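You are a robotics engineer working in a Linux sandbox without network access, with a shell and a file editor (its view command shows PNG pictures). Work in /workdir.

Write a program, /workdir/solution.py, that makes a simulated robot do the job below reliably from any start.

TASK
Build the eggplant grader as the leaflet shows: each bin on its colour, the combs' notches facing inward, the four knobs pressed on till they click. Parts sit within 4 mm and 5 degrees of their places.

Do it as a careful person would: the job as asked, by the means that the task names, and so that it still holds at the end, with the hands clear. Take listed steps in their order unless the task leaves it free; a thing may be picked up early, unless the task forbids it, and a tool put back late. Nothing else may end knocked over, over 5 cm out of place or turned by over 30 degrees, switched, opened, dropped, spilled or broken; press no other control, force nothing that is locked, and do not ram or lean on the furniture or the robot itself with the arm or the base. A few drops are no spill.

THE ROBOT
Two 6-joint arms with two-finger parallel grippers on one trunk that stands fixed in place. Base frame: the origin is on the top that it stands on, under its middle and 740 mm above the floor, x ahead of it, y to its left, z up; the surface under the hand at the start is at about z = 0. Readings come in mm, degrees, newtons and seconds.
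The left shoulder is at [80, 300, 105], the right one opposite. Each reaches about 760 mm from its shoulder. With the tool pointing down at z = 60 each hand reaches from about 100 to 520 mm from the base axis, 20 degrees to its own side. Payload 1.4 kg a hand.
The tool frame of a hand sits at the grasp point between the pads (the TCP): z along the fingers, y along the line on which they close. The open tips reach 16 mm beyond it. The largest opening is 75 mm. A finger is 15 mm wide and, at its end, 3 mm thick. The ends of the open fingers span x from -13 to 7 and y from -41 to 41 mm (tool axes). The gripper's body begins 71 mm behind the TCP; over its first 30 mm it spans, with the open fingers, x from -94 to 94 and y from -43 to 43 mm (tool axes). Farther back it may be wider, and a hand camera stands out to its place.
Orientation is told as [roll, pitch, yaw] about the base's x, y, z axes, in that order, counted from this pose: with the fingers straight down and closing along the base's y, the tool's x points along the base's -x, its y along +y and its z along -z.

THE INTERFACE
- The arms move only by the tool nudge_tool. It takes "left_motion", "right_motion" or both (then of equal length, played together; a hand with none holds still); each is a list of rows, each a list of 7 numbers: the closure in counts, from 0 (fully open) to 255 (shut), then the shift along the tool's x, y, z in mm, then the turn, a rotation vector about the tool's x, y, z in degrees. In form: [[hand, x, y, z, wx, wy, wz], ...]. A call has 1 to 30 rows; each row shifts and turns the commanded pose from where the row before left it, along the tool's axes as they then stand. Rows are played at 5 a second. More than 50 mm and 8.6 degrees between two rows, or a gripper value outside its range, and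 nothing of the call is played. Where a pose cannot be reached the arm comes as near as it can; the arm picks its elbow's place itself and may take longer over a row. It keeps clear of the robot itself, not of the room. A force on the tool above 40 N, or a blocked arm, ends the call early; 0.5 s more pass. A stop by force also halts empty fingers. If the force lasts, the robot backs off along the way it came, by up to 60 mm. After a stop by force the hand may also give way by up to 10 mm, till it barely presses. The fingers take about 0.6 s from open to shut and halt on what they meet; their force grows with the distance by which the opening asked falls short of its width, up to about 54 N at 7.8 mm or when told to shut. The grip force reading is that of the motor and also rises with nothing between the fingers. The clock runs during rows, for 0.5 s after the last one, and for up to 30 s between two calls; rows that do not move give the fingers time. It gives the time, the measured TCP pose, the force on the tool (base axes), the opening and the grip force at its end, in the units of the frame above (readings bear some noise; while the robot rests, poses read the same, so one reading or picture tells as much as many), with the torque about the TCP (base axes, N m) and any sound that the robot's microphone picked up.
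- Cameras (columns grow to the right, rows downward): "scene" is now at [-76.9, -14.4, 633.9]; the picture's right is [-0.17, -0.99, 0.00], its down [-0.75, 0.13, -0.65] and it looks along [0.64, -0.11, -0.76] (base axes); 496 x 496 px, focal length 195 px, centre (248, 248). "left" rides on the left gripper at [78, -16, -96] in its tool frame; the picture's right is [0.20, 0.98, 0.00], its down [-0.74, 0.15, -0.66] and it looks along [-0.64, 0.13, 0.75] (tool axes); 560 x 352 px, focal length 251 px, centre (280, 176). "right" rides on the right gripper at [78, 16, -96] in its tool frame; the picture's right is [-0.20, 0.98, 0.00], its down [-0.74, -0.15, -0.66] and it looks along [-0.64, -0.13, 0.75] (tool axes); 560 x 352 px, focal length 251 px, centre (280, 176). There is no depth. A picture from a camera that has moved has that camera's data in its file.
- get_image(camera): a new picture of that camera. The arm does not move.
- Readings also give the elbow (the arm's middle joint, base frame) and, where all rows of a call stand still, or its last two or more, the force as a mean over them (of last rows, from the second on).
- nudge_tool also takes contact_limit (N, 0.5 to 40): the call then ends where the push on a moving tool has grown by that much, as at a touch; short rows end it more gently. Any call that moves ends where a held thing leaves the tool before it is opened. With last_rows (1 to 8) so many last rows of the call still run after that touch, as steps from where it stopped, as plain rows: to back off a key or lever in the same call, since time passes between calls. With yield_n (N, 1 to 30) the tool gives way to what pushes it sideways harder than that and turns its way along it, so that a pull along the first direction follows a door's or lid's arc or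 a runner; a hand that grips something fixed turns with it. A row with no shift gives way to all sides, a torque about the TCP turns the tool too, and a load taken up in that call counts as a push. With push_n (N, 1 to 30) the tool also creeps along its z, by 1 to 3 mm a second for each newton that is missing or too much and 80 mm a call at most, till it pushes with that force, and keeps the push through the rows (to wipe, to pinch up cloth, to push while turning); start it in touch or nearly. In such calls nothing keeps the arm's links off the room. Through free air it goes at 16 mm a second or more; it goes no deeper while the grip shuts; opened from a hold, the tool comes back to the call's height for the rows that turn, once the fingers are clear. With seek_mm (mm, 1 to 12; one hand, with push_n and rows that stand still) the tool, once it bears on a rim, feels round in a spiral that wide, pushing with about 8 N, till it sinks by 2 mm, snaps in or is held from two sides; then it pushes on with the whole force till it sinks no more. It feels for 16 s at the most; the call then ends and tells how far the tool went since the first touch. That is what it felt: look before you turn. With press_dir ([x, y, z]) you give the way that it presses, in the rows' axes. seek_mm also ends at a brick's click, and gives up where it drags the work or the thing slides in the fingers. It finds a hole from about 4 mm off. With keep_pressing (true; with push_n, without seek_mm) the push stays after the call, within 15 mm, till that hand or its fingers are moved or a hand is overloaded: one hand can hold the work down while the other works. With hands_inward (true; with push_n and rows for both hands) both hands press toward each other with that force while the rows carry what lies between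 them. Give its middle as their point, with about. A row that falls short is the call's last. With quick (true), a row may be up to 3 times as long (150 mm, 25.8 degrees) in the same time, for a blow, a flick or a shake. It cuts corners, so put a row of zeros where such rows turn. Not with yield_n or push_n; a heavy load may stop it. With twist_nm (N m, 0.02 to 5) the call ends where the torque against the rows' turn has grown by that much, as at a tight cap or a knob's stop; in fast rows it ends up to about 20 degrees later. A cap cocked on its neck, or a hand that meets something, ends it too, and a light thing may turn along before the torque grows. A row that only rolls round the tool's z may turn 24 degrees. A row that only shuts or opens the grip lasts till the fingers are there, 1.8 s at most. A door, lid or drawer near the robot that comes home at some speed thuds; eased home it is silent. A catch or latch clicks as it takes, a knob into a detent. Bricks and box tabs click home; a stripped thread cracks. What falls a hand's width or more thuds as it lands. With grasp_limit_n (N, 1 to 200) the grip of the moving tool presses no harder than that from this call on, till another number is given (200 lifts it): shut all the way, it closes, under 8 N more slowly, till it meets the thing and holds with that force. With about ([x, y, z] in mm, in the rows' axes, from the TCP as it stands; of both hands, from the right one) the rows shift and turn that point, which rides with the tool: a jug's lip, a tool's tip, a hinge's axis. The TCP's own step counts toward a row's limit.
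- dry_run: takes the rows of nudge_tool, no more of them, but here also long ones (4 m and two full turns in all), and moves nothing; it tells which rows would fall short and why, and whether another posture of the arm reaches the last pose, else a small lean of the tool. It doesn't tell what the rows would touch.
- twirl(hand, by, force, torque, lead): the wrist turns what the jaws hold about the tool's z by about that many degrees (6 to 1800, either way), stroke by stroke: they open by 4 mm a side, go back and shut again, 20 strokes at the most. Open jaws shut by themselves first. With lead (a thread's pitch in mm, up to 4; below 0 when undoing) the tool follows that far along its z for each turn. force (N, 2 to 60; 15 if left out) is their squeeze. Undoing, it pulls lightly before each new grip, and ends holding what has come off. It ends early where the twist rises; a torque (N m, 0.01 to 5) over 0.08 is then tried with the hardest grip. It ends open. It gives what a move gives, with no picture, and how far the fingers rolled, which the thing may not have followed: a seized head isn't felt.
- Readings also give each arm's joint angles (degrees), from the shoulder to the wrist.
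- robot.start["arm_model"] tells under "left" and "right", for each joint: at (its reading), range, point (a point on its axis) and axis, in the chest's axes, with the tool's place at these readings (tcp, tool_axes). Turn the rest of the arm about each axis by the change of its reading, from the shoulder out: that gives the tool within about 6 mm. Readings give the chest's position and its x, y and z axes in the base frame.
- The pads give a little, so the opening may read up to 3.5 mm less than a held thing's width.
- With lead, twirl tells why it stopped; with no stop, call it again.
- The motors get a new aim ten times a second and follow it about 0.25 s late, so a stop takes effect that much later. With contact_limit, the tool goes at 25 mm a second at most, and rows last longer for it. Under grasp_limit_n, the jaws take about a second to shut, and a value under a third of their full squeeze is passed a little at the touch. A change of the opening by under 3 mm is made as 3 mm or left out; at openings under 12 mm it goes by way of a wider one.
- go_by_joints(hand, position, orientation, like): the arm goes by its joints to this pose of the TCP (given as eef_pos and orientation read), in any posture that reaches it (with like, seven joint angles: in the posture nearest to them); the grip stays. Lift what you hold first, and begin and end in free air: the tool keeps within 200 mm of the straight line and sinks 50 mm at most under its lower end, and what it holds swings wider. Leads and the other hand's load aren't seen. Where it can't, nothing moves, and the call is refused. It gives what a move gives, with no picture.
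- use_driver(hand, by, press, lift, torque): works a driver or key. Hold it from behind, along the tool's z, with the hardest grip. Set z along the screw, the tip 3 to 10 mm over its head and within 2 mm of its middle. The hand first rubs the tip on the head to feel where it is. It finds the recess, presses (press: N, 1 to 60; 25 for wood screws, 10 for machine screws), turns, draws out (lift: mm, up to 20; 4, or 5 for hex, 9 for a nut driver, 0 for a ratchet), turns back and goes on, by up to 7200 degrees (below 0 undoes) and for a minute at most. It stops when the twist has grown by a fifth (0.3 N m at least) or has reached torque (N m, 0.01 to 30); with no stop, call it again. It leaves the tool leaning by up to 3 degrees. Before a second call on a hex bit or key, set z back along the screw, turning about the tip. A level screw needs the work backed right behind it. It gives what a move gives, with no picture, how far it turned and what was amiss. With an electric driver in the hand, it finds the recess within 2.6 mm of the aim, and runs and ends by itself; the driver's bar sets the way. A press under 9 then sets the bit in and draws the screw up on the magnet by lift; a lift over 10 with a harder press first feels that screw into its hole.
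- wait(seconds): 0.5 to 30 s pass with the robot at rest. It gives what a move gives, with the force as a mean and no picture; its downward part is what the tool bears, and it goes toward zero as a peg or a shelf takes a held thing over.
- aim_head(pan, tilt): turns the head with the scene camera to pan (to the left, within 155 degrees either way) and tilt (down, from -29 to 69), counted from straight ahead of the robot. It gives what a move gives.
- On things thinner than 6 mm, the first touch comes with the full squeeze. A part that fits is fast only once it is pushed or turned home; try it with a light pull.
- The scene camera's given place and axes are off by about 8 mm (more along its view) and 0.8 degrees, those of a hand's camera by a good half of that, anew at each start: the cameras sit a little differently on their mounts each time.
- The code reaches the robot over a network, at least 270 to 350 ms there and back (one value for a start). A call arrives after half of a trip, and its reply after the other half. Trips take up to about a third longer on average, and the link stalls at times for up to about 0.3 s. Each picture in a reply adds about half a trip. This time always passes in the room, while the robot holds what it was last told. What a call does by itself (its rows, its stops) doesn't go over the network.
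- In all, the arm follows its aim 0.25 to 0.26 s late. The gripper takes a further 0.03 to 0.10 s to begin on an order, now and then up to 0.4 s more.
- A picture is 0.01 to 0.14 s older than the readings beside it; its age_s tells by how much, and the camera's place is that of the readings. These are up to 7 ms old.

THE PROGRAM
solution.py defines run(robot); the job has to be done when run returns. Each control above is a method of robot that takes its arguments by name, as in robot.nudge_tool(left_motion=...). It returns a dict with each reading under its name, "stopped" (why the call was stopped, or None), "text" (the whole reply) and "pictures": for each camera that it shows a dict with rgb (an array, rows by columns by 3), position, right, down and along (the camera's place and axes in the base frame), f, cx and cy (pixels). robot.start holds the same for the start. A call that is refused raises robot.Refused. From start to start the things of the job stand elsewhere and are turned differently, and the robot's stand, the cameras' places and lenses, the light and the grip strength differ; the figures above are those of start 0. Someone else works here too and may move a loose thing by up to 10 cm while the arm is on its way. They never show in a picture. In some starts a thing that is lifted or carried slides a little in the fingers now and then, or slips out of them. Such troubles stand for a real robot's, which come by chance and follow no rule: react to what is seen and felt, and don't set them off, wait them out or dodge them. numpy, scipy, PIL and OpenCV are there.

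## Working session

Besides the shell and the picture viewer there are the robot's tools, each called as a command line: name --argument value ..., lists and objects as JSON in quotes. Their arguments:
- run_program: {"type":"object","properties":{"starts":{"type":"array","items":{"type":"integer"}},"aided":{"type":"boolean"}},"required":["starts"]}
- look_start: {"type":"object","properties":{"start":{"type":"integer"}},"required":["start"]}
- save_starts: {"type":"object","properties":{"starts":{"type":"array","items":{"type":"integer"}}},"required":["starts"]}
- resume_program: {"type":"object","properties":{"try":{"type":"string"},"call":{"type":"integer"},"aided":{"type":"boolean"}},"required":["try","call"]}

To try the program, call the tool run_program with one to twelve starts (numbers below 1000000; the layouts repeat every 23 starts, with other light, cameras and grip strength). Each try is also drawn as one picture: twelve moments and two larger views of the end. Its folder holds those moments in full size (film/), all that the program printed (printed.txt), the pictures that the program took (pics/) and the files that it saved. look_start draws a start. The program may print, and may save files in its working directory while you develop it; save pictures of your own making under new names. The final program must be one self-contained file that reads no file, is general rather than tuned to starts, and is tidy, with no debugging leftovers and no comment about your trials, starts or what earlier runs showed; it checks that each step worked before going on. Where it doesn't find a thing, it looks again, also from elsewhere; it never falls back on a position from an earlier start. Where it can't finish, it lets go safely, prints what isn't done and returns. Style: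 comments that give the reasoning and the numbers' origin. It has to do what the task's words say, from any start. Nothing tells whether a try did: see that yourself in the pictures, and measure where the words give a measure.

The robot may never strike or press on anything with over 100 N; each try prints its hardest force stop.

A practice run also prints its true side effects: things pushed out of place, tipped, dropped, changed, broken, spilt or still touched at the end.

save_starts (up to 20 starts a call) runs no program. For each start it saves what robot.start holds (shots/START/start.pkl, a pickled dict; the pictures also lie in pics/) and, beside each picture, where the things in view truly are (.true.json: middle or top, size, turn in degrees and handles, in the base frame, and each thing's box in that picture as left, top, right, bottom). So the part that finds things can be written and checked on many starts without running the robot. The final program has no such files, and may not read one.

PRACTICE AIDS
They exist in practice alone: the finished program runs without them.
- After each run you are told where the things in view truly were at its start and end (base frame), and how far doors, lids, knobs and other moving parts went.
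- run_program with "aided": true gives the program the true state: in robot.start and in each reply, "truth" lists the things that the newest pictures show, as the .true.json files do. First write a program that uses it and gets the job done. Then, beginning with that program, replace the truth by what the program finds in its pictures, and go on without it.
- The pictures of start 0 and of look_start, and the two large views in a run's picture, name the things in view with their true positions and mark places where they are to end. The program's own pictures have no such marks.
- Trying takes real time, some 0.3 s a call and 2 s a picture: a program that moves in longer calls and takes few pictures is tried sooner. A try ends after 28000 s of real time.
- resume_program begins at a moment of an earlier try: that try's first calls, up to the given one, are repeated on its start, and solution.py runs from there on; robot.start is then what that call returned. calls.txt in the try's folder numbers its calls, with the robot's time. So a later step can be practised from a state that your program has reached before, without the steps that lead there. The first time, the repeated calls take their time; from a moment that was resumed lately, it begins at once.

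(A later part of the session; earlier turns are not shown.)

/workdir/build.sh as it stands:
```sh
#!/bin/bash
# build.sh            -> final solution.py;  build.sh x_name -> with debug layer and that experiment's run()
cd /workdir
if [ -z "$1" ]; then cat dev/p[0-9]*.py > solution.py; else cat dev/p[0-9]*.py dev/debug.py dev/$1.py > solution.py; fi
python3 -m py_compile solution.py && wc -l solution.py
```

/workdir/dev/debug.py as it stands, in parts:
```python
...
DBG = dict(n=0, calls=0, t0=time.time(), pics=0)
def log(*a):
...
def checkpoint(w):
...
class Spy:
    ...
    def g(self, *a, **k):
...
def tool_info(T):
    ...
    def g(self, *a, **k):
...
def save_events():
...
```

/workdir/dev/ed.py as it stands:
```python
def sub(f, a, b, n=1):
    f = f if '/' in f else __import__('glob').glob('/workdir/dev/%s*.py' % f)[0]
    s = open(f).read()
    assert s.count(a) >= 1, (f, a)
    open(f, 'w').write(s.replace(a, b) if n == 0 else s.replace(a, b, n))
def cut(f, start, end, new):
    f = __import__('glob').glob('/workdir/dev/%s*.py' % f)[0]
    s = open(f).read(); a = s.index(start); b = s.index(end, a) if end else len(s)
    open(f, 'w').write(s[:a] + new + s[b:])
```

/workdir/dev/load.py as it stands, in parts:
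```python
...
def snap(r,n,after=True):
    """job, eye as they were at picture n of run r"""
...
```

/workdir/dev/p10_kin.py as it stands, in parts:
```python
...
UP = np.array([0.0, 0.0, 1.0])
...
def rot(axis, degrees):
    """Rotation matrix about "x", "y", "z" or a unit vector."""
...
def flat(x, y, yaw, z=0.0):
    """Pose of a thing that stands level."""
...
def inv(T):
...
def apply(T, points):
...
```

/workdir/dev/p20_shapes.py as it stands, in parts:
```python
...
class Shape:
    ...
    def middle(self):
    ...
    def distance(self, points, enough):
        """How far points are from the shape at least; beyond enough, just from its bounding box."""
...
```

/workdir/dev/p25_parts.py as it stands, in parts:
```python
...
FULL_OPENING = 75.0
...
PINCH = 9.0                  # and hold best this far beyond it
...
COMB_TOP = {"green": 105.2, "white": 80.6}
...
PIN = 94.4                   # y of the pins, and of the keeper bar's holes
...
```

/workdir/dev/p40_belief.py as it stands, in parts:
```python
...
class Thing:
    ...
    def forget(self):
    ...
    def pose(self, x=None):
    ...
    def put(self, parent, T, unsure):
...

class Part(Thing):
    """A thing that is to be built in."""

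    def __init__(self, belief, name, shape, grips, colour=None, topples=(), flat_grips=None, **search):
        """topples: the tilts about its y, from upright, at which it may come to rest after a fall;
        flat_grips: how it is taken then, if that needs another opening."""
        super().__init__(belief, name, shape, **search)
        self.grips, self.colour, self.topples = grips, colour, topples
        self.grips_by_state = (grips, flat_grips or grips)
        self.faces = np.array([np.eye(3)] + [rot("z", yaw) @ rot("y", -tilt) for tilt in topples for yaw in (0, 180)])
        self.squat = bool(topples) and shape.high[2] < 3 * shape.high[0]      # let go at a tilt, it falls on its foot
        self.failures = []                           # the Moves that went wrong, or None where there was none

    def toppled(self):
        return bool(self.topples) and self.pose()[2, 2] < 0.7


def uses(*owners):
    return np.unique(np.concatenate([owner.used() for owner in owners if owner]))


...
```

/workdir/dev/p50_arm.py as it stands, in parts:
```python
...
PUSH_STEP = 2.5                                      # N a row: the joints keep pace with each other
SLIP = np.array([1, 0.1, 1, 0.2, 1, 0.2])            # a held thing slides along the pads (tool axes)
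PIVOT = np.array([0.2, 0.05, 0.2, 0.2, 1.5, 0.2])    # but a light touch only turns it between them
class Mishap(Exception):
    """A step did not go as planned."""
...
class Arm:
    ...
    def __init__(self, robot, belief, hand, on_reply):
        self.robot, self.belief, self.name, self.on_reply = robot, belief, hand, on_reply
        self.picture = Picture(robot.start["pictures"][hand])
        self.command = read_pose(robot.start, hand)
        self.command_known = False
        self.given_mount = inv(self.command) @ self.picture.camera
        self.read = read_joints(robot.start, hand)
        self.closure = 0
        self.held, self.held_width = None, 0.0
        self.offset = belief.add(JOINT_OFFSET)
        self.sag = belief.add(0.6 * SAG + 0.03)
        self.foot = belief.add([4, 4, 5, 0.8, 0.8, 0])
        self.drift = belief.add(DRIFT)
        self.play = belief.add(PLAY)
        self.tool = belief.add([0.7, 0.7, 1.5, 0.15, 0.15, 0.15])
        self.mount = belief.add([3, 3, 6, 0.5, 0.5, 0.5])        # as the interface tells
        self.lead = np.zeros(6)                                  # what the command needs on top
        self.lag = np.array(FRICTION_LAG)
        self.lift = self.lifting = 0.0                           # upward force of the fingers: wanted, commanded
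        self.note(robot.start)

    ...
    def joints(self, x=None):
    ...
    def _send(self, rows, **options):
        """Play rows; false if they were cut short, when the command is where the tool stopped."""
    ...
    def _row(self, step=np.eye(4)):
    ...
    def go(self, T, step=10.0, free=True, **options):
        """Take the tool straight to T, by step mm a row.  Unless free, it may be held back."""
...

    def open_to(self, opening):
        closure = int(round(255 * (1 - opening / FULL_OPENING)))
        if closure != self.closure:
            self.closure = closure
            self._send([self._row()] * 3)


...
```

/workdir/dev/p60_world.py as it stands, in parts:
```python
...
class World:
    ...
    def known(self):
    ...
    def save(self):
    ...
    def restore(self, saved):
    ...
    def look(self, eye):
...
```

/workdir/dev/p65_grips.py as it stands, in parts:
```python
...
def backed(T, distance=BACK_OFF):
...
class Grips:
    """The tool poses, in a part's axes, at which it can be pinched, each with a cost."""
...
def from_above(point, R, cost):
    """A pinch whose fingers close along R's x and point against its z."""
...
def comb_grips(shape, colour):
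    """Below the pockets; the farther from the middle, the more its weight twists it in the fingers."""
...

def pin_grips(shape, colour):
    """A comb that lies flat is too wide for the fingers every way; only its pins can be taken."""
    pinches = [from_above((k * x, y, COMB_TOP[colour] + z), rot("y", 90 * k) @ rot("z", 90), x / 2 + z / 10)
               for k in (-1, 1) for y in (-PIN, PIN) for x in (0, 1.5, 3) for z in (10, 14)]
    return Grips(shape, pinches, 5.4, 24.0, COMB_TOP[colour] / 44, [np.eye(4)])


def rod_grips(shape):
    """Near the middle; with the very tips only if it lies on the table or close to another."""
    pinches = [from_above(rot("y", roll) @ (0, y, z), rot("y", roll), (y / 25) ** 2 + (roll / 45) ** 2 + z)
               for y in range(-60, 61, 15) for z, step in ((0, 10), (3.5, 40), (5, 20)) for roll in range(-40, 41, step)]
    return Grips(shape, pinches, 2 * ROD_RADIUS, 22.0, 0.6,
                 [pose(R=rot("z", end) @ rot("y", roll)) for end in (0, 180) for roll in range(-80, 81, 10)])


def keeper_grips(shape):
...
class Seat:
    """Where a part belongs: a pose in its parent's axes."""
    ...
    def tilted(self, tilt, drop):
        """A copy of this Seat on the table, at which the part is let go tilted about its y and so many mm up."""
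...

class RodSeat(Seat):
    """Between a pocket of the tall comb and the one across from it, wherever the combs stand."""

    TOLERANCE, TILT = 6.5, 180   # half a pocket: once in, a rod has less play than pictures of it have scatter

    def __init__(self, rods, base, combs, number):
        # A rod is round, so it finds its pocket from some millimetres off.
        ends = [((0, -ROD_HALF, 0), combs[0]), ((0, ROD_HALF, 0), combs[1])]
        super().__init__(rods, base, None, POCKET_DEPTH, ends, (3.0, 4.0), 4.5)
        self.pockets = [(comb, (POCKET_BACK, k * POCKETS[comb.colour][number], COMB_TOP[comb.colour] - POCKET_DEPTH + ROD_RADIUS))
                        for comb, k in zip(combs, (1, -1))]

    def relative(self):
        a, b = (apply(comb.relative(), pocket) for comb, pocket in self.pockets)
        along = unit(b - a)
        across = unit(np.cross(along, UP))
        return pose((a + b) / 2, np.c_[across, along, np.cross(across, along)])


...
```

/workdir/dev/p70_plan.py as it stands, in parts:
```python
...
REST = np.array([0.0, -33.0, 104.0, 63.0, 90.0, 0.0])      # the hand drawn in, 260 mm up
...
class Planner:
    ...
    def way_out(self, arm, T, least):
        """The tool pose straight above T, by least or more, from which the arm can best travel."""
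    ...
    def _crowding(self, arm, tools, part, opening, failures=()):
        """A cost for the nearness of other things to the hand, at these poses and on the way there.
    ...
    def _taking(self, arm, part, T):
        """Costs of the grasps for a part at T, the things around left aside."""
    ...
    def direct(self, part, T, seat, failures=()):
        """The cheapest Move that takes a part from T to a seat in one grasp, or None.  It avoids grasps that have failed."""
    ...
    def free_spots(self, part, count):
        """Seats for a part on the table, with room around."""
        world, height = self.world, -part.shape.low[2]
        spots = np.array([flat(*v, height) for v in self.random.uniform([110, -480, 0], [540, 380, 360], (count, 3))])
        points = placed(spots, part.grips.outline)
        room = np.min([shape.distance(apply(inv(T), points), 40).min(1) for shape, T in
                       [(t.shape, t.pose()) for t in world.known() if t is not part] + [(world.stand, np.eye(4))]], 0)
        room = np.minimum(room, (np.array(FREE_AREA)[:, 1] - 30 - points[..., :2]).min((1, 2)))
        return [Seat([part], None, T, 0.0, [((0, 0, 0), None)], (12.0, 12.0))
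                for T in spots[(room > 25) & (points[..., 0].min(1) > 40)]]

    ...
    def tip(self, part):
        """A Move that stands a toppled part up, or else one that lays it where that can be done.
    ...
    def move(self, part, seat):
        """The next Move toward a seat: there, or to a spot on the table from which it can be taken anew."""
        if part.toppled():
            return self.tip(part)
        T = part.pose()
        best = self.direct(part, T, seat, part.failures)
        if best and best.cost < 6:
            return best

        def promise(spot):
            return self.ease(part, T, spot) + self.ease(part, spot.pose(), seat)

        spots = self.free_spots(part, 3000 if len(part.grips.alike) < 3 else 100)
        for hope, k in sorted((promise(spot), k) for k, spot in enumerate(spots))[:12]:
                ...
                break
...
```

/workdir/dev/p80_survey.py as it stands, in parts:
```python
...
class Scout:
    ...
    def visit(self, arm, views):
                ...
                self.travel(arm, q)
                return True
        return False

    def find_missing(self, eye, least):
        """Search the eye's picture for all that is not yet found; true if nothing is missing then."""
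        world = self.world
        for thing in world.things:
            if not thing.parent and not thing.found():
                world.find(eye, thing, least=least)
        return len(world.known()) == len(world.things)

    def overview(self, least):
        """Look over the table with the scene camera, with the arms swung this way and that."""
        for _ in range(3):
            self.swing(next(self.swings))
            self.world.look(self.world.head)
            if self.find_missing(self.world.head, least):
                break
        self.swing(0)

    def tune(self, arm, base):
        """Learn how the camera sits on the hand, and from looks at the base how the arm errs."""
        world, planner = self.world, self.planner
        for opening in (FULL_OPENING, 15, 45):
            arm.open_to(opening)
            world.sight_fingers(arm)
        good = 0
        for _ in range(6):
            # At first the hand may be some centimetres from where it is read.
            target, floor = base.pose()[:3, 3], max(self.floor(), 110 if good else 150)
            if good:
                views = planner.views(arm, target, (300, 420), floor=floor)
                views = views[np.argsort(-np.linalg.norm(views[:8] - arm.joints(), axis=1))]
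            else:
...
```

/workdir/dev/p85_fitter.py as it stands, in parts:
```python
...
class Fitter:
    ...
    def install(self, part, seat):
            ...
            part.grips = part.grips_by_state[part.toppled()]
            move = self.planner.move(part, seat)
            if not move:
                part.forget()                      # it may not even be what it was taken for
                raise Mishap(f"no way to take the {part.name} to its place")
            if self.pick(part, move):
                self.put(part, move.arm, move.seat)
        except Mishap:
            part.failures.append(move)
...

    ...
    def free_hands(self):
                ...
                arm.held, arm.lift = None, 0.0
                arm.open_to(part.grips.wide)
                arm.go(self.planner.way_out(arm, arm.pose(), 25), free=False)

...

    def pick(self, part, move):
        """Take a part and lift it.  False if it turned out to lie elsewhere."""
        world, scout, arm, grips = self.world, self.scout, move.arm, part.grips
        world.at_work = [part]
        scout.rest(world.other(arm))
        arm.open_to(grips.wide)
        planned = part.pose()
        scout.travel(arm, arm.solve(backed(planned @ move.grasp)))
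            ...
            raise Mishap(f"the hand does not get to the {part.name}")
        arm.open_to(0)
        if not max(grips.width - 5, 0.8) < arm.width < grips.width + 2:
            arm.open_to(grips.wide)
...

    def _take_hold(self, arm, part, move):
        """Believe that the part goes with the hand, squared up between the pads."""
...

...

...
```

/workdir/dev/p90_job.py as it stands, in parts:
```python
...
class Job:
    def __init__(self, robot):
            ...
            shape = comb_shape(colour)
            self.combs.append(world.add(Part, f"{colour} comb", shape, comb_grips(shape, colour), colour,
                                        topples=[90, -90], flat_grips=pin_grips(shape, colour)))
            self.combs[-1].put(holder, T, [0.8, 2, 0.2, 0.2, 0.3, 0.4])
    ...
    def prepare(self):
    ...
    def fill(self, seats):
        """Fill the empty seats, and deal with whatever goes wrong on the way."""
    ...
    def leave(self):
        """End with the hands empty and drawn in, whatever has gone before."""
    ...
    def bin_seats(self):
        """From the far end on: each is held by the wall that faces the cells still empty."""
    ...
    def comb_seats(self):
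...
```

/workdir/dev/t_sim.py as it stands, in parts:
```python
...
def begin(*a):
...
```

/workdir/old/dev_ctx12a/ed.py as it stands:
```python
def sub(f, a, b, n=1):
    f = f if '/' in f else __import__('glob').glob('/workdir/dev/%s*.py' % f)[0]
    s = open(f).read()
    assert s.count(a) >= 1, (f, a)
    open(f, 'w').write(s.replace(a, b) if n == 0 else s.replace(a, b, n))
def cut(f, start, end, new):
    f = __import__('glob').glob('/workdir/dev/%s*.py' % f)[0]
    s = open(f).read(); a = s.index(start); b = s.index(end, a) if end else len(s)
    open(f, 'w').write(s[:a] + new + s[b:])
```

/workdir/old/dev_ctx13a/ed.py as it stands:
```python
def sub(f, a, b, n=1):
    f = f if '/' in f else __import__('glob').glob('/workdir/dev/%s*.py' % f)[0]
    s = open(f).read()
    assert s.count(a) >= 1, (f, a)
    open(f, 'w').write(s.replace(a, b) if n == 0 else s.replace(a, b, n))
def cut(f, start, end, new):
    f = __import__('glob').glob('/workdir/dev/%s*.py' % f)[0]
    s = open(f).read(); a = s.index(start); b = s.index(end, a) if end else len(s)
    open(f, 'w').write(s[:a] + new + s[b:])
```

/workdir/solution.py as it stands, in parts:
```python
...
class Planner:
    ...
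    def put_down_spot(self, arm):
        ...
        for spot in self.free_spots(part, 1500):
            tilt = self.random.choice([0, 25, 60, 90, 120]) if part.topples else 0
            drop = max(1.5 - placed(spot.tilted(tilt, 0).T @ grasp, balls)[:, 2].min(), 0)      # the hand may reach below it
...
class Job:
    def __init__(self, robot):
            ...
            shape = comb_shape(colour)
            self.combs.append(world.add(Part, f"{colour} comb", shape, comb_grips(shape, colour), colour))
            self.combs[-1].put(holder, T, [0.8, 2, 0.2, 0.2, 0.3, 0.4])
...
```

```bash
cd /workdir && export OMP_NUM_THREADS=1 && grep -h "slipped out" runs/0{25,26,29,30,31}_start*/log.txt | sed -E 's/.*MISHAP //' | sort | uniq -c; ls -d runs/0{25,26,29,30,31}_start* | wc -l
cat > dev/x_flat.py <<'EOF'
# combs laid flat on purpose (practice of standing them up)
CAP = 520
def run(robot):
    job = begin(robot)
    w, scout, planner, fitter = job.world, job.scout, job.planner, job.fitter
    rnd = np.random.default_rng(int(time.time() * 1000) % 100000)
    try:
        job.prepare(); checkpoint(w)
        seats = job.comb_seats()
        for seat in seats:
            part = seat.parts[0]
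            side = rnd.choice([-1, 1])
            spots = planner.free_spots(part, 12000)
            def room(T):
                points = apply(T, part.grips.outline)
                return min(t.shape.distance(apply(inv(t.pose()), points), 60).min() for t in w.known() if t is not part)
            chosen = None
            for spot in spots:
                T = (spot.tilted(90 * side, 0).T); T[:3, 3] += T[:3, 2] * 8
                if room(T) < 30 or not planner.direct(part, part.pose(), spot.tilted(20 * side, 2)): continue
                saved = w.save(); part.put(None, T, np.zeros(6)); part.grips = g = part.grips_by_state[1]
                steep = -g.poses[:, 2, 2] > 0.6 * np.abs(g.poses[:, 0, 2]) + 0.01
                good = False
                for arm in w.arms:
                    ok = np.isfinite(planner._taking(arm, part, T)) & steep
                    good |= bool(ok.any()) and np.isfinite(planner._crowding(arm, T @ g.poses[ok], part, g.wide)).sum() > 3
                part.grips = part.grips_by_state[0]; w.restore(saved)
                if good:
                    chosen = spot.tilted(20 * side, 2); break
            log('LAY', part.name, side, chosen and chosen.T[:3, 3])
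            if chosen:
                job.fill([chosen])
            job.fill([seat])
        job.leave()
        print('DONE', end=' ')
    except Exception:
        print(traceback.format_exc()[-200:]); log(traceback.format_exc())
    save_events()
    print('calls', DBG['calls'], 'pics', DBG['n'], '%.0fs' % (time.time() - DBG['t0']))
EOF
./build.sh x_flat && cat dev/t_sim.py
```

```text
      1 the blue bin slipped out
      3 the keeper bar slipped out
      6 the rod slipped out
      1 the white comb slipped out
      1 the yellow bin slipped out
56
3241 solution.py
# python3 dev/t_sim.py x_name start : run that experiment on the offline stand-in, in /tmp/sim/START
import glob,pickle,json,sys,os,shutil
for f in sorted(glob.glob('/workdir/dev/p[0-9]*.py')): exec(compile(open(f).read(),f,'exec'))
import time
class Fake:
    def __init__(s,n): s.start=pickle.load(open(f'/workdir/shots/{n}/start.pkl','rb'))
exec('def truth'+open('/workdir/dev/load.py').read().split('def truth')[1])
exec(compile(open('/workdir/dev/sim.py').read(),'sim.py','exec'))
n=int(sys.argv[2]);d=f'/tmp/sim/{n}';shutil.rmtree(d,ignore_errors=True);os.makedirs(d);os.chdir(d)
sim=Sim(n)
for f in ('debug',sys.argv[1]): exec(compile(open(f'/workdir/dev/{f}.py').read(),f,'exec'))
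_b=begin
def begin(*a):
    j=_b(*a)
    for t in j.world.things:
        if hasattr(t,'grips'): t.grips.weight=0.0
    return j
run(sim)
for t in sim.w.things[2:]:
    T=inv(sim.j.base.pose())@t.pose()
    if hasattr(t,'grips') and np.abs(T[:2,3]).max()<160: print(t.name,T[:3,3],'%.1f'%yaw_of(T),end='; ')
```

run_program --starts '[0,1,2,3,4,5,6,7]' --aided true

```text
start 0: the program ran to its end; ended at 189 s after 59 calls; force stops 0; side effects: none; picture: runs/032_start0/film.png
truly, at the start (base frame, mm): grader base middle [340.0, -113.0, 16.0], turned -90.0 degrees; size bin middle [221.0, -436.0, 20.0], turned 83.0 degrees; size bin middle [313.0, -337.0, 20.0], turned -99.0 degrees; size bin middle [372.0, -554.0, 20.0], turned -86.0 degrees; size bin middle [535.0, -525.0, 20.0], turned 28.0 degrees; tall comb middle [294.0, 179.0, 72.0], turned -82.0 degrees; keeper bar middle [291.0, 252.0, 7.0], turned -93.0 degrees; short comb middle [302.0, 125.0, 60.0], turned -82.0 degrees; keeper bar middle [228.0, 321.0, 7.0], turned 79.0 degrees; grading rod middle [522.0, 238.0, 18.0], turned 176.0 degrees; grading rod middle [553.0, 236.0, 18.0], turned 176.0 degrees; grading rod middle [584.0, 234.0, 18.0], turned 176.0 degrees; grading rod middle [615.0, 232.0, 18.0], turned 176.0 degrees; push knob middle [490.0, -319.0, 9.0], turned 126.0 degrees; push knob middle [240.0, -563.0, 9.0], turned 131.0 degrees; push knob middle [489.0, -131.0, 9.0], turned 65.0 degrees
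truly, at the end (base frame, mm): grader base middle [340.0, -113.0, 16.0], turned -90.0 degrees; size bin middle [221.0, -436.0, 20.0], turned 83.0 degrees; size bin middle [313.0, -337.0, 20.0], turned -99.0 degrees; size bin middle [372.0, -554.0, 20.0], turned -86.0 degrees; size bin middle [535.0, -525.0, 20.0], turned 28.0 degrees; tall comb middle [294.0, 179.0, 72.0], turned -82.0 degrees; keeper bar middle [291.0, 252.0, 7.0], turned -93.0 degrees; short comb middle [302.0, 125.0, 60.0], turned -82.0 degrees; keeper bar middle [228.0, 321.0, 7.0], turned 79.0 degrees; grading rod middle [522.0, 238.0, 18.0], turned 176.0 degrees; grading rod middle [553.0, 236.0, 18.0], turned 176.0 degrees; grading rod middle [584.0, 234.0, 18.0], turned 176.0 degrees; grading rod middle [615.0, 232.0, 18.0], turned 176.0 degrees; push knob middle [240.0, -563.0, 9.0], turned 131.0 degrees; comb holder middle [298.0, 152.0, 11.0], turned -82.0 degrees; rod rest middle [568.0, 235.0, 9.0], turned -94.0 degrees
y", line 2594, in install
    part.grips = part.grips_by_state[part.toppled()]
                 ~~~~~~~~~~~~~~~~~~~^^^^^^^^^^^^^^^^
TypeError: tuple indices must be integers or slices, not numpy.bool

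calls 59 pics 22 139s

start 1: the program ran to its end; ended at 179 s after 59 calls; force stops 0; side effects: none; picture: runs/032_start1/film.png
truly, at the start (base frame, mm): grader base middle [327.0, -106.0, 16.0], turned -96.0 degrees; size bin middle [245.0, -436.0, 20.0], turned -83.0 degrees; size bin middle [315.0, -338.0, 20.0], turned -88.0 degrees; size bin middle [156.0, -586.0, 20.0], turned -20.0 degrees; size bin middle [416.0, -444.0, 20.0], turned -90.0 degrees; tall comb middle [277.0, 163.0, 72.0], turned -90.0 degrees; keeper bar middle [248.0, 239.0, 7.0], turned -102.0 degrees; short comb middle [277.0, 109.0, 60.0], turned -90.0 degrees; keeper bar middle [272.0, 367.0, 7.0], turned -131.0 degrees; grading rod middle [552.0, 236.0, 18.0], turned -168.0 degrees; grading rod middle [582.0, 242.0, 18.0], turned -168.0 degrees; grading rod middle [613.0, 248.0, 18.0], turned -168.0 degrees; grading rod middle [643.0, 254.0, 18.0], turned -168.0 degrees; push knob middle [501.0, -262.0, 9.0], turned -34.0 degrees; push knob middle [625.0, -425.0, 9.0], turned 104.0 degrees; push knob middle [502.0, -119.0, 9.0], turned 154.0 degrees
truly, at the end (base frame, mm): grader base middle [327.0, -106.0, 16.0], turned -96.0 degrees; size bin middle [245.0, -436.0, 20.0], turned -83.0 degrees; size bin middle [315.0, -338.0, 20.0], turned -88.0 degrees; size bin middle [156.0, -586.0, 20.0], turned -20.0 degrees; size bin middle [416.0, -444.0, 20.0], turned -90.0 degrees; tall comb middle [277.0, 163.0, 72.0], turned -90.0 degrees; keeper bar middle [248.0, 239.0, 7.0], turned -102.0 degrees; short comb middle [277.0, 109.0, 60.0], turned -90.0 degrees; keeper bar middle [272.0, 367.0, 7.0], turned -131.0 degrees; grading rod middle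 [552.0, 236.0, 18.0], turned -168.0 degrees; grading rod middle [582.0, 242.0, 18.0], turned -168.0 degrees; grading rod middle [613.0, 248.0, 18.0], turned -168.0 degrees; grading rod middle [643.0, 254.0, 18.0], turned -168.0 degrees; push knob middle [501.0, -262.0, 9.0], turned -34.0 degrees; push knob middle [625.0, -425.0, 9.0], turned 104.0 degrees; push knob middle [502.0, -119.0, 9.0], turned 154.0 degrees
y", line 2594, in install
    part.grips = part.grips_by_state[part.toppled()]
                 ~~~~~~~~~~~~~~~~~~~^^^^^^^^^^^^^^^^
TypeError: tuple indices must be integers or slices, not numpy.bool

calls 59 pics 22 135s

start 2: the program ran to its end; ended at 173 s after 58 calls; force stops 0; side effects: none; picture: runs/032_start2/film.png
truly, at the start (base frame, mm): grader base middle [313.0, -98.0, 16.0], turned -94.0 degrees; size bin middle [441.0, -473.0, 20.0], turned -4.0 degrees; size bin middle [213.0, -344.0, 20.0], turned -81.0 degrees; size bin middle [313.0, -545.0, 20.0], turned 172.0 degrees; size bin middle [611.0, -484.0, 20.0], turned 21.0 degrees; tall comb middle [302.0, 173.0, 72.0], turned -87.0 degrees; keeper bar middle [349.0, 231.0, 7.0], turned -86.0 degrees; short comb middle [304.0, 119.0, 60.0], turned -87.0 degrees; keeper bar middle [306.0, 357.0, 7.0], turned 38.0 degrees; grading rod middle [548.0, 238.0, 18.0], turned 173.0 degrees; grading rod middle [579.0, 234.0, 18.0], turned 173.0 degrees; grading rod middle [610.0, 230.0, 18.0], turned 173.0 degrees; grading rod middle [640.0, 226.0, 18.0], turned 173.0 degrees; push knob middle [465.0, -348.0, 9.0], turned 174.0 degrees; push knob middle [410.0, -324.0, 9.0], turned -148.0 degrees; comb holder middle [303.0, 146.0, 11.0], turned -87.0 degrees
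truly, at the end (base frame, mm): grader base middle [313.0, -98.0, 16.0], turned -94.0 degrees; size bin middle [441.0, -473.0, 20.0], turned -4.0 degrees; size bin middle [213.0, -344.0, 20.0], turned -81.0 degrees; size bin middle [313.0, -545.0, 20.0], turned 172.0 degrees; size bin middle [611.0, -484.0, 20.0], turned 21.0 degrees; tall comb middle [302.0, 173.0, 72.0], turned -87.0 degrees; keeper bar middle [349.0, 231.0, 7.0], turned -86.0 degrees; short comb middle [304.0, 119.0, 60.0], turned -87.0 degrees; keeper bar middle [306.0, 357.0, 7.0], turned 38.0 degrees; grading rod middle [548.0, 238.0, 18.0], turned 173.0 degrees; grading rod middle [579.0, 234.0, 18.0], turned 173.0 degrees; grading rod middle [610.0, 230.0, 18.0], turned 173.0 degrees; grading rod middle [640.0, 226.0, 18.0], turned 173.0 degrees; push knob middle [465.0, -348.0, 9.0], turned 174.0 degrees; push knob middle [469.0, 12.0, 9.0], turned -124.0 degrees; push knob middle [240.0, -437.0, 9.0], turned -143.0 degrees
truly, parts that move: desk fan speed dial turns from 0 (shut) to 120 (open) degrees: 0 at the start, 0 to 0 on the way, 0 at the end
y", line 2594, in install
    part.grips = part.grips_by_state[part.toppled()]
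                 ~~~~~~~~~~~~~~~~~~~^^^^^^^^^^^^^^^^
TypeError: tuple indices must be integers or slices, not numpy.bool

calls 58 pics 21 132s

start 3: the program ran to its end; ended at 173 s after 58 calls; force stops 0; side effects: none; picture: runs/032_start3/film.png
truly, at the start (base frame, mm): grader base middle [363.0, -64.0, 16.0], turned -89.0 degrees; size bin middle [210.0, -381.0, 20.0], turned -77.0 degrees; size bin middle [318.0, -284.0, 20.0], turned -86.0 degrees; size bin middle [272.0, -534.0, 20.0], turned 79.0 degrees; size bin middle [625.0, -414.0, 20.0], turned 130.0 degrees; tall comb middle [327.0, 214.0, 72.0], turned -87.0 degrees; keeper bar middle [247.0, 330.0, 7.0], turned -95.0 degrees; short comb middle [330.0, 160.0, 60.0], turned -87.0 degrees; keeper bar middle [402.0, 375.0, 7.0], turned -6.0 degrees; grading rod middle [507.0, 316.0, 18.0], turned 165.0 degrees; grading rod middle [537.0, 308.0, 18.0], turned 165.0 degrees; grading rod middle [567.0, 299.0, 18.0], turned 165.0 degrees; grading rod middle [596.0, 291.0, 18.0], turned 165.0 degrees; push knob middle [471.0, -329.0, 9.0], turned -174.0 degrees; push knob middle [474.0, -268.0, 9.0], turned 105.0 degrees; push knob middle [507.0, -175.0, 9.0], turned -90.0 degrees
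truly, at the end (base frame, mm): grader base middle [363.0, -64.0, 16.0], turned -89.0 degrees; size bin middle [210.0, -381.0, 20.0], turned -77.0 degrees; size bin middle [318.0, -284.0, 20.0], turned -86.0 degrees; size bin middle [272.0, -534.0, 20.0], turned 79.0 degrees; size bin middle [625.0, -414.0, 20.0], turned 130.0 degrees; tall comb middle [327.0, 214.0, 72.0], turned -87.0 degrees; keeper bar middle [247.0, 330.0, 7.0], turned -95.0 degrees; short comb middle [330.0, 160.0, 60.0], turned -87.0 degrees; keeper bar middle [402.0, 375.0, 7.0], turned -6.0 degrees; grading rod middle [507.0, 316.0, 18.0], turned 165.0 degrees; grading rod middle [537.0, 308.0, 18.0], turned 165.0 degrees; grading rod middle [567.0, 299.0, 18.0], turned 165.0 degrees; grading rod middle [596.0, 291.0, 18.0], turned 165.0 degrees; push knob middle [507.0, -175.0, 9.0], turned -90.0 degrees; grader leaflet middle [634.0, -83.0, 133.0], turned -89.0 degrees; comb holder middle [329.0, 187.0, 11.0], turned -87.0 degrees
y", line 2594, in install
    part.grips = part.grips_by_state[part.toppled()]
                 ~~~~~~~~~~~~~~~~~~~^^^^^^^^^^^^^^^^
TypeError: tuple indices must be integers or slices, not numpy.bool

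calls 58 pics 22 129s

start 4: the program ran to its end; ended at 197 s after 61 calls; force stops 0; side effects: none; picture: runs/032_start4/film.png
truly, at the start (base frame, mm): grader base middle [335.0, -107.0, 16.0], turned -95.0 degrees; size bin middle [202.0, -417.0, 20.0], turned -103.0 degrees; size bin middle [301.0, -325.0, 20.0], turned -89.0 degrees; size bin middle [295.0, -506.0, 20.0], turned -91.0 degrees; size bin middle [585.0, -515.0, 20.0], turned -154.0 degrees; tall comb middle [333.0, 185.0, 72.0], turned -83.0 degrees; keeper bar middle [280.0, 255.0, 7.0], turned -83.0 degrees; short comb middle [339.0, 131.0, 60.0], turned -83.0 degrees; keeper bar middle [295.0, 385.0, 7.0], turned -70.0 degrees; grading rod middle [519.0, 234.0, 18.0], turned -177.0 degrees; grading rod middle [550.0, 236.0, 18.0], turned -177.0 degrees; grading rod middle [580.0, 237.0, 18.0], turned -177.0 degrees; grading rod middle [611.0, 239.0, 18.0], turned -177.0 degrees; push knob middle [312.0, -424.0, 9.0], turned -30.0 degrees; push knob middle [420.0, -539.0, 9.0], turned -128.0 degrees; push knob middle [509.0, -188.0, 9.0], turned -76.0 degrees
truly, at the end (base frame, mm): grader base middle [335.0, -107.0, 16.0], turned -95.0 degrees; size bin middle [202.0, -417.0, 20.0], turned -103.0 degrees; size bin middle [301.0, -325.0, 20.0], turned -89.0 degrees; size bin middle [295.0, -506.0, 20.0], turned -91.0 degrees; size bin middle [585.0, -515.0, 20.0], turned -154.0 degrees; tall comb middle [333.0, 185.0, 72.0], turned -83.0 degrees; keeper bar middle [280.0, 255.0, 7.0], turned -83.0 degrees; short comb middle [339.0, 131.0, 60.0], turned -83.0 degrees; keeper bar middle [295.0, 385.0, 7.0], turned -70.0 degrees; grading rod middle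 [519.0, 234.0, 18.0], turned -177.0 degrees; grading rod middle [550.0, 236.0, 18.0], turned -177.0 degrees; grading rod middle [580.0, 237.0, 18.0], turned -177.0 degrees; grading rod middle [611.0, 239.0, 18.0], turned -177.0 degrees; push knob middle [312.0, -424.0, 9.0], turned -30.0 degrees; push knob middle [139.0, -558.0, 9.0], turned -91.0 degrees; comb holder middle [336.0, 158.0, 11.0], turned -83.0 degrees
y", line 2594, in install
    part.grips = part.grips_by_state[part.toppled()]
                 ~~~~~~~~~~~~~~~~~~~^^^^^^^^^^^^^^^^
TypeError: tuple indices must be integers or slices, not numpy.bool

calls 61 pics 22 143s

start 5: the program ran to its end; ended at 173 s after 57 calls; force stops 0; side effects: none; picture: runs/032_start5/film.png
truly, at the start (base frame, mm): grader base middle [349.0, -101.0, 16.0], turned -91.0 degrees; size bin middle [286.0, -411.0, 20.0], turned -87.0 degrees; size bin middle [278.0, -311.0, 20.0], turned -90.0 degrees; size bin middle [539.0, -557.0, 20.0], turned -156.0 degrees; size bin middle [261.0, -539.0, 20.0], turned 103.0 degrees; tall comb middle [319.0, 187.0, 72.0], turned -89.0 degrees; keeper bar middle [339.0, 343.0, 7.0], turned 70.0 degrees; short comb middle [320.0, 133.0, 60.0], turned -89.0 degrees; keeper bar middle [344.0, 259.0, 7.0], turned 83.0 degrees; grading rod middle [518.0, 220.0, 18.0], turned -173.0 degrees; grading rod middle [549.0, 223.0, 18.0], turned -173.0 degrees; grading rod middle [580.0, 227.0, 18.0], turned -173.0 degrees; grading rod middle [611.0, 230.0, 18.0], turned -173.0 degrees; push knob middle [434.0, -378.0, 9.0], turned 165.0 degrees; push knob middle [457.0, -310.0, 9.0], turned -9.0 degrees; push knob middle [178.0, -66.0, 9.0], turned 71.0 degrees
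truly, at the end (base frame, mm): grader base middle [349.0, -101.0, 16.0], turned -91.0 degrees; size bin middle [286.0, -411.0, 20.0], turned -87.0 degrees; size bin middle [278.0, -311.0, 20.0], turned -90.0 degrees; size bin middle [539.0, -557.0, 20.0], turned -156.0 degrees; size bin middle [261.0, -539.0, 20.0], turned 103.0 degrees; tall comb middle [319.0, 187.0, 72.0], turned -89.0 degrees; keeper bar middle [339.0, 343.0, 7.0], turned 70.0 degrees; short comb middle [320.0, 133.0, 60.0], turned -89.0 degrees; keeper bar middle [344.0, 259.0, 7.0], turned 83.0 degrees; grading rod middle [518.0, 220.0, 18.0], turned -173.0 degrees; grading rod middle [549.0, 223.0, 18.0], turned -173.0 degrees; grading rod middle [580.0, 227.0, 18.0], turned -173.0 degrees; grading rod middle [611.0, 230.0, 18.0], turned -173.0 degrees; push knob middle [434.0, -378.0, 9.0], turned 165.0 degrees; push knob middle [457.0, -310.0, 9.0], turned -9.0 degrees; push knob middle [178.0, -66.0, 9.0], turned 71.0 degrees
y", line 2594, in install
    part.grips = part.grips_by_state[part.toppled()]
                 ~~~~~~~~~~~~~~~~~~~^^^^^^^^^^^^^^^^
TypeError: tuple indices must be integers or slices, not numpy.bool

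calls 57 pics 21 133s

start 6: the program ran to its end; ended at 155 s after 53 calls; force stops 0; side effects: none; picture: runs/032_start6/film.png
truly, at the start (base frame, mm): grader base middle [309.0, -105.0, 16.0], turned -89.0 degrees; size bin middle [254.0, -433.0, 20.0], turned -81.0 degrees; size bin middle [215.0, -327.0, 20.0], turned 79.0 degrees; size bin middle [466.0, -570.0, 20.0], turned -151.0 degrees; size bin middle [525.0, -433.0, 20.0], turned -90.0 degrees; tall comb middle [306.0, 169.0, 72.0], turned -85.0 degrees; keeper bar middle [328.0, 234.0, 7.0], turned -90.0 degrees; short comb middle [311.0, 115.0, 60.0], turned -85.0 degrees; keeper bar middle [335.0, 369.0, 7.0], turned -151.0 degrees; grading rod middle [497.0, 284.0, 18.0], turned 164.0 degrees; grading rod middle [526.0, 276.0, 18.0], turned 164.0 degrees; grading rod middle [556.0, 267.0, 18.0], turned 164.0 degrees; grading rod middle [586.0, 259.0, 18.0], turned 164.0 degrees; push knob middle [213.0, -535.0, 9.0], turned 34.0 degrees; push knob middle [461.0, -41.0, 9.0], turned -130.0 degrees; push knob middle [493.0, -228.0, 9.0], turned -137.0 degrees
truly, at the end (base frame, mm): grader base middle [309.0, -105.0, 16.0], turned -89.0 degrees; size bin middle [254.0, -433.0, 20.0], turned -81.0 degrees; size bin middle [215.0, -327.0, 20.0], turned 79.0 degrees; size bin middle [525.0, -433.0, 20.0], turned -90.0 degrees; tall comb middle [306.0, 169.0, 72.0], turned -85.0 degrees; keeper bar middle [328.0, 234.0, 7.0], turned -90.0 degrees; short comb middle [311.0, 115.0, 60.0], turned -85.0 degrees; keeper bar middle [335.0, 369.0, 7.0], turned -151.0 degrees; grading rod middle [497.0, 284.0, 18.0], turned 164.0 degrees; grading rod middle [526.0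, 276.0, 18.0], turned 164.0 degrees; grading rod middle [556.0, 267.0, 18.0], turned 164.0 degrees; grading rod middle [586.0, 259.0, 18.0], turned 164.0 degrees; push knob middle [213.0, -535.0, 9.0], turned 34.0 degrees; push knob middle [461.0, -41.0, 9.0], turned -130.0 degrees; grader leaflet middle [641.0, -174.0, 133.0], turned -89.0 degrees; comb holder middle [308.0, 142.0, 11.0], turned -85.0 degrees
y", line 2594, in install
    part.grips = part.grips_by_state[part.toppled()]
                 ~~~~~~~~~~~~~~~~~~~^^^^^^^^^^^^^^^^
TypeError: tuple indices must be integers or slices, not numpy.bool

calls 53 pics 20 119s

start 7: the program ran to its end; ended at 178 s after 58 calls; force stops 0; side effects: none; picture: runs/032_start7/film.png
truly, at the start (base frame, mm): grader base middle [341.0, -21.0, 16.0], turned -88.0 degrees; size bin middle [242.0, -351.0, 20.0], turned -90.0 degrees; size bin middle [209.0, -273.0, 20.0], turned 89.0 degrees; size bin middle [115.0, -482.0, 20.0], turned -79.0 degrees; size bin middle [478.0, -429.0, 20.0], turned -100.0 degrees; tall comb middle [292.0, 263.0, 72.0], turned -87.0 degrees; keeper bar middle [295.0, 330.0, 7.0], turned -83.0 degrees; short comb middle [295.0, 209.0, 60.0], turned -87.0 degrees; keeper bar middle [163.0, 451.0, 7.0], turned -122.0 degrees; grading rod middle [498.0, 325.0, 18.0], turned -167.0 degrees; grading rod middle [528.0, 333.0, 18.0], turned -167.0 degrees; grading rod middle [558.0, 340.0, 18.0], turned -167.0 degrees; grading rod middle [588.0, 347.0, 18.0], turned -167.0 degrees; push knob middle [461.0, -272.0, 9.0], turned 13.0 degrees; push knob middle [363.0, -381.0, 9.0], turned 17.0 degrees; push knob middle [416.0, -237.0, 9.0], turned 178.0 degrees
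truly, at the end (base frame, mm): grader base middle [341.0, -21.0, 16.0], turned -88.0 degrees; size bin middle [242.0, -351.0, 20.0], turned -90.0 degrees; size bin middle [209.0, -273.0, 20.0], turned 89.0 degrees; size bin middle [115.0, -482.0, 20.0], turned -79.0 degrees; size bin middle [478.0, -429.0, 20.0], turned -100.0 degrees; tall comb middle [292.0, 263.0, 72.0], turned -87.0 degrees; keeper bar middle [295.0, 330.0, 7.0], turned -83.0 degrees; short comb middle [295.0, 209.0, 60.0], turned -87.0 degrees; keeper bar middle [163.0, 451.0, 7.0], turned -122.0 degrees; grading rod middle [498.0, 325.0, 18.0], turned -167.0 degrees; grading rod middle [528.0, 333.0, 18.0], turned -167.0 degrees; grading rod middle [558.0, 340.0, 18.0], turned -167.0 degrees; grading rod middle [588.0, 347.0, 18.0], turned -167.0 degrees; push knob middle [461.0, -272.0, 9.0], turned 13.0 degrees; push knob middle [363.0, -381.0, 9.0], turned 17.0 degrees; push knob middle [416.0, -237.0, 9.0], turned 178.0 degrees
y", line 2594, in install
    part.grips = part.grips_by_state[part.toppled()]
                 ~~~~~~~~~~~~~~~~~~~^^^^^^^^^^^^^^^^
TypeError: tuple indices must be integers or slices, not numpy.bool

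calls 58 pics 21 139s
```

```bash
cd /workdir && export OMP_NUM_THREADS=1 && rm -rf runs/032_start*/snap runs/032_start*/pics && python3 - <<'EOF'
exec(open('/workdir/dev/ed.py').read())
sub('p40', 'return bool(self.topples) and self.pose()[2, 2] < 0.7', 'return bool(self.topples and self.pose()[2, 2] < 0.7)')
EOF
timeout 560 python3 dev/t_sim.py x_flat 0 2>&1 | tail -5 | cut -c1-400; grep -E "INSTALL|MISHAP|LAY|LOCATED| move " /tmp/sim/0/log.txt | cut -c1-150 | head -30
```

```text
DONE calls 129 pics 46 51s
green comb [-139.3    0.2   11.8] 0.1; white comb [139.3   0.3  12.3] 180.0; knob [ 18. 149.   0.] 155.0; 
[59 p22 23s] LAY green comb 1 None
[59 p22 23s] INSTALL green comb [297.7 177.5   8.3] -> [343.7  24.9  12. ]
[59 p22 23s]  move left cost 0.3 direct lean 22 grasp [ 0.   0.  84.2] lean 22
[93 p34 41s] LAY white comb 1 None
[93 p34 41s] INSTALL white comb [305.8 123.8   8. ] -> [ 343.8 -253.7   12. ]
[93 p34 41s]  move right cost 0.6 direct lean 30 grasp [ 0.  10.  59.6] lean 30
```

```bash
cd /workdir && export OMP_NUM_THREADS=1 && python3 - <<'EOF'
exec(open('/workdir/dev/ed.py').read())
f='/workdir/dev/x_flat.py'
sub(f, "steep = -g.poses[:, 2, 2] > 0.6 * np.abs(g.poses[:, 0, 2]) + 0.01", "steep = g.costs < 99")
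sub(f, "if room(T) < 30 or not", "if room(T) < 12 or not")
sub(f, "spots = planner.free_spots(part, 12000)", "spots = planner.free_spots(part, 20000); log('SPOTS', len(spots))")
EOF
timeout 560 python3 dev/t_sim.py x_flat 0 2>&1 | tail -5 | cut -c1-400; grep -E "INSTALL|MISHAP|LAY|LOCATED| move |SPOTS" /tmp/sim/0/log.txt | cut -c1-150 | head -30
```

```text
                                                   ~~~~~~~~~~~~~~^~~~~~~~~~~~
TypeError: can't multiply sequence by non-int of type 'numpy.bool'

calls 163 pics 55 71s
green comb [-139.3    0.9   12.4] -0.0; knob [ 18. 149.   0.] 155.0; 
[59 p22 24s] SPOTS 329
[59 p22 24s] LAY green comb -1 [154.5  17.3   4.7]
[59 p22 24s] INSTALL green comb [297.7 177.5   8.3] -> [154.5  17.3   4.7]
[59 p22 24s]  move left cost 0.4 direct lean 15 grasp [ 0.   0.  84.2] lean 25
[94 p33 39s]  LOCATED green comb 
[94 p33 39s] INSTALL green comb [155.2  16.6   5.3] -> [343.9  25.   12.1]
[94 p33 39s]  move left cost 0.3 direct lean 30 grasp [ 0.   0.  84.2] lean 23
[126 p45 54s] SPOTS 355
[126 p45 54s] LAY white comb -1 [ 136.1 -171.1    4.7]
[126 p45 54s] INSTALL white comb [305.9 124.    8. ] -> [ 136.1 -171.1    4.7]
[126 p45 56s]  move right cost 7.7 via [163.2 -91.2] lean 30 grasp [ 0.  10.  59.6] lean 30
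[151 p52 62s] INSTALL white comb [163.6 -90.7   0.1] -> [ 136.1 -171.1    4.7]
[151 p52 62s]  move left cost 3.1 direct lean 30 grasp [  0.  -20.   59.6] lean 36
[162 p55 70s] MISHAP no free way for the left arm
```

```bash
cd /workdir && export OMP_NUM_THREADS=1 && cp old/dev_ctx13a/p{40_belief,65_grips,70_plan,85_fitter,90_job}.py dev/ && cat > /tmp/e4.py <<'EOF'
exec(open('/workdir/dev/ed.py').read())
cut('p40', 'class Part(Thing):', 'def uses(', '''class Part(Thing):
    """A thing that is to be built in."""

    def __init__(self, belief, name, shape, grips, colour=None, topples=(), pin_grips=None, **search):
        """topples: the tilts about its y, from upright, at which it may come to rest after a fall;
        pin_grips: those by which it is swung up then, if it cannot be lifted."""
        super().__init__(belief, name, shape, **search)
        self.grips = self.usual_grips = grips
        self.colour, self.topples, self.pin_grips = colour, topples, pin_grips
        self.faces = np.array([np.eye(3)] + [rot("z", yaw) @ rot("y", -tilt) for tilt in topples for yaw in (0, 180)])
        self.failures = []                           # the Moves that went wrong, or None where there was none

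    def toppled(self):
        return bool(self.topples) and self.pose()[2, 2] < 0.7

    def choose_grips(self):
        self.grips = self.pin_grips if self.pin_grips and self.toppled() else self.usual_grips


''')
sub('p65', '''def rod_grips(shape):''', '''def pin_grips(shape, colour):
    """A comb that lies flat is too wide for the fingers every way.  A pin is not, and it can turn between the pads."""
    pins = pose((COMB_TOP[colour] + 12) * UP)
    pinches = [from_above(apply(pins, (k * x, y, 0)), rot("y", 90 * k) @ rot("z", 90), x / 2)
               for k in (-1, 1) for y in (-PIN, PIN) for x in (0, 1.5, 3)]
    return Grips(shape, pinches, 5.4, 24.0, 0.0, [pins @ pose(R=rot("y", 90 * k)) @ inv(pins) for k in (-1, 1)])


def swung_up(T, share=1.0):
    """A comb that lies flat at T, raised about the lower edge of its foot by a share of the way to upright."""
    edge = pose((-8 * np.sign(T[2, 0]), 0, 0))
    return T @ edge @ pose(R=rot("y", share * np.degrees(np.arctan2(T[2, 0], T[2, 2])))) @ inv(edge)


def rod_grips(shape):''')
sub('p65', '''class RodSeat(Seat):''', '''def table_seat(part, T):
    return Seat([part], None, T, 0.0, [((0, 0, 0), None)], (12.0, 12.0))


class RodSeat(Seat):''')
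sub('p70', '''        return [Seat([part], None, T, 0.0, [((0, 0, 0), None)], (12.0, 12.0))
                for T in spots[(room > 25) & (points[..., 0].min(1) > 40)]]''', '''        return [table_seat(part, T) for T in spots[(room > 25) & (points[..., 0].min(1) > 40)]]''')
sub('p70', '''if part.topples else 0''', '''if part.topples and not part.pin_grips else 0''')
sub('p70', '''        if part.toppled():
            return self.tip(part)
        T = part.pose()
''', '''        T = part.pose()
        if part.grips is part.pin_grips:
            return self.direct(part, T, table_seat(part, swung_up(T)), part.failures)
        if part.toppled():
            return self.tip(part)
''')
sub('p85', '''            move = self.planner.move(part, seat)
''', '''            part.choose_grips()
            move = self.planner.move(part, seat)
''')
sub('p85', '''            if self.pick(part, move):
                self.put(part, move.arm, move.seat)
''', '''            if not self.reach(part, move):
                return
            if part.grips is part.pin_grips:
                self.swing_up(part, move)
            else:
                self.pick(part, move)
                self.put(part, move.arm, move.seat)
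''')
sub('p85', '''    def pick(self, part, move):
        """Take a part and lift it.  False if it turned out to lie elsewhere."""
        world, scout, arm, grips = self.world, self.scout, move.arm, part.grips
''', '''    def reach(self, part, move):
        """Bring the open fingers round a part.  False if it turned out to lie elsewhere."""
        world, scout, arm = self.world, self.scout, move.arm
''')
sub('p85', '''        arm.open_to(grips.wide)
        planned''', '''        arm.open_to(part.grips.wide)
        planned''')
cut('p85', '''        arm.open_to(0)
        if not max(grips.width''', '''    def _take_hold''', '''        return True

    def _pinch(self, part, arm, squeeze=FULL_SQUEEZE):
        grips = part.grips
        arm.open_to(0, squeeze)
        if not max(grips.width - 5, 0.8) < arm.width < grips.width + 2:
            arm.open_to(grips.wide)
            part.forget()
            arm.go(backed(arm.pose()), step=6)
            raise Mishap(f"the fingers missed the {part.name}")

    def pick(self, part, move):
        arm = move.arm
        self._pinch(part, arm)
        self._take_hold(arm, part, move)
        arm.lift = part.grips.weight
        arm.go(self.planner.way_out(arm, arm.pose(), 30), step=6, free=False)
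        self.world.look(arm)

    def swing_up(self, part, move):
        """Raise a flat comb by a pin, while the table bears its foot.  Held lightly, the pin turns and the hand need not."""
        arm, T, pin = move.arm, part.pose(), apply(move.grasp, PINCH * UP) * [0, 1, 1]
        self._pinch(part, arm, 8)
        tool = arm.pose()
        for share in np.linspace(0, 1, 7)[1:]:
            if not arm.go(pose(apply(swung_up(T, share), pin) - apply(T, pin)) @ tool, step=6, free=False):
                break
        part.put(None, swung_up(T, share), np.zeros(6))
        part.forget()
        arm.open_to(part.grips.wide)
        arm.go(backed(arm.pose()), step=6)

''')
sub('p90', '''shape, comb_grips(shape, colour), colour))''', '''shape, comb_grips(shape, colour), colour,
                                        topples=[90], pin_grips=pin_grips(shape, colour)))''')
sub('p50', '''    def open_to(self, opening):
        closure = int(round(255 * (1 - opening / FULL_OPENING)))
        if closure != self.closure:
            self.closure = closure
            self._send([self._row()] * 3)
''', '''    def open_to(self, opening, squeeze=FULL_SQUEEZE):
        closure = int(round(255 * (1 - opening / FULL_OPENING)))
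        if closure != self.closure:
            options = {"grasp_limit_n": squeeze} if squeeze != self.squeeze else {}
            self.closure, self.squeeze = closure, squeeze
            self._send([self._row()] * 3, **options)
''')
sub('p50', '''        self.closure = 0
''', '''        self.closure, self.squeeze = 0, FULL_SQUEEZE
''')
sub('p50', '''SLIP = np.array(''', '''FULL_SQUEEZE = 200                                   # N: this limit on the grip is none
SLIP = np.array(''')
f='/workdir/dev/x_flat.py'
sub(f, "part.grips_by_state[1]", "part.pin_grips"); sub(f, "part.grips_by_state[0]", "part.usual_grips")
sub(f, "        seats = job.comb_seats()\n", "        job.fill(job.bin_seats()); checkpoint(w)\n        seats = job.comb_seats()\n")
sub(f, "CAP = 520", "CAP = 700")
EOF
python3 /tmp/e4.py; cat > dev/t_flat.py <<'EOF'
exec(open('/workdir/dev/load.py').read())
j,eye=snap('31_92',96);w=j.world;pl=j.planner
for a in w.arms: a.read=a.read+REST-a.joints(); a.held=None
rng=np.random.default_rng(1)
for part in j.combs:
    saved=w.save();n=0
    while n<int(sys.argv[1]):
        T=flat(*rng.uniform([150,-450,0],[500,350,360]));s=table_seat(part,T).tilted(rng.choice([90,-90]),0)
        pts=apply(s.T,part.usual_grips.outline)
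        if min(t.shape.distance(apply(inv(t.pose()),pts),60).min() for t in w.known() if t is not part)<3: continue
        n+=1;part.put(None,s.T,np.zeros(6));part.choose_grips();m=pl.move(part,None)
        print(part.colour,apply(s.T,part.shape.middle())[:2].round(),s.T[:2,2].round(1),m and '%s %.1f %s->%s'%(m.arm.name[0],m.cost,tool_info(part.pose()@m.grasp),tool_info(m.seat.pose()@m.alike@m.grasp)))
    w.restore(saved)
EOF
python3 dev/t_flat.py 10
```

```text
green [369. 361.] [0.6 0.8] l 4.6 lean 15->lean 15
green [ 408. -430.] [-1.  -0.2] None
green [ 262. -434.] [-1.  0.] None
green [ 143. -370.] [-0.4 -0.9] None
green [ 144. -447.] [-0.2 -1. ] None
green [ 98. 187.] [-0.9 -0.4] None
green [ 270. -424.] [-0.7 -0.7] None
green [  96. -383.] [-1.   0.2] r 4.7 lean 15->lean 15
green [ 127. -330.] [-0.6 -0.8] None
green [ 537. -496.] [ 0.7 -0.7] None
white [ 327. -434.] [-0.9 -0.4] None
white [ 176. -326.] [0.2 1. ] r 3.1 lean 8->lean 8
white [ 178. -332.] [-0.9 -0.4] r 2.9 lean 15->lean 15
white [ 132. -422.] [-0.8 -0.5] None
white [ 212. -407.] [1.  0.3] r 1.2 lean 0->lean 0
white [ 106. -167.] [-0.9  0.4] None
white [ 413. -444.] [ 0.5 -0.9] r 2.5 lean 15->lean 15
white [ 442. -424.] [-0.9  0.4] None
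white [ 181. -392.] [ 0.3 -0.9] r 1.5 lean 0->lean 0
white [ 172. -331.] [-0.6 -0.8] r 1.5 lean 0->lean 0
```

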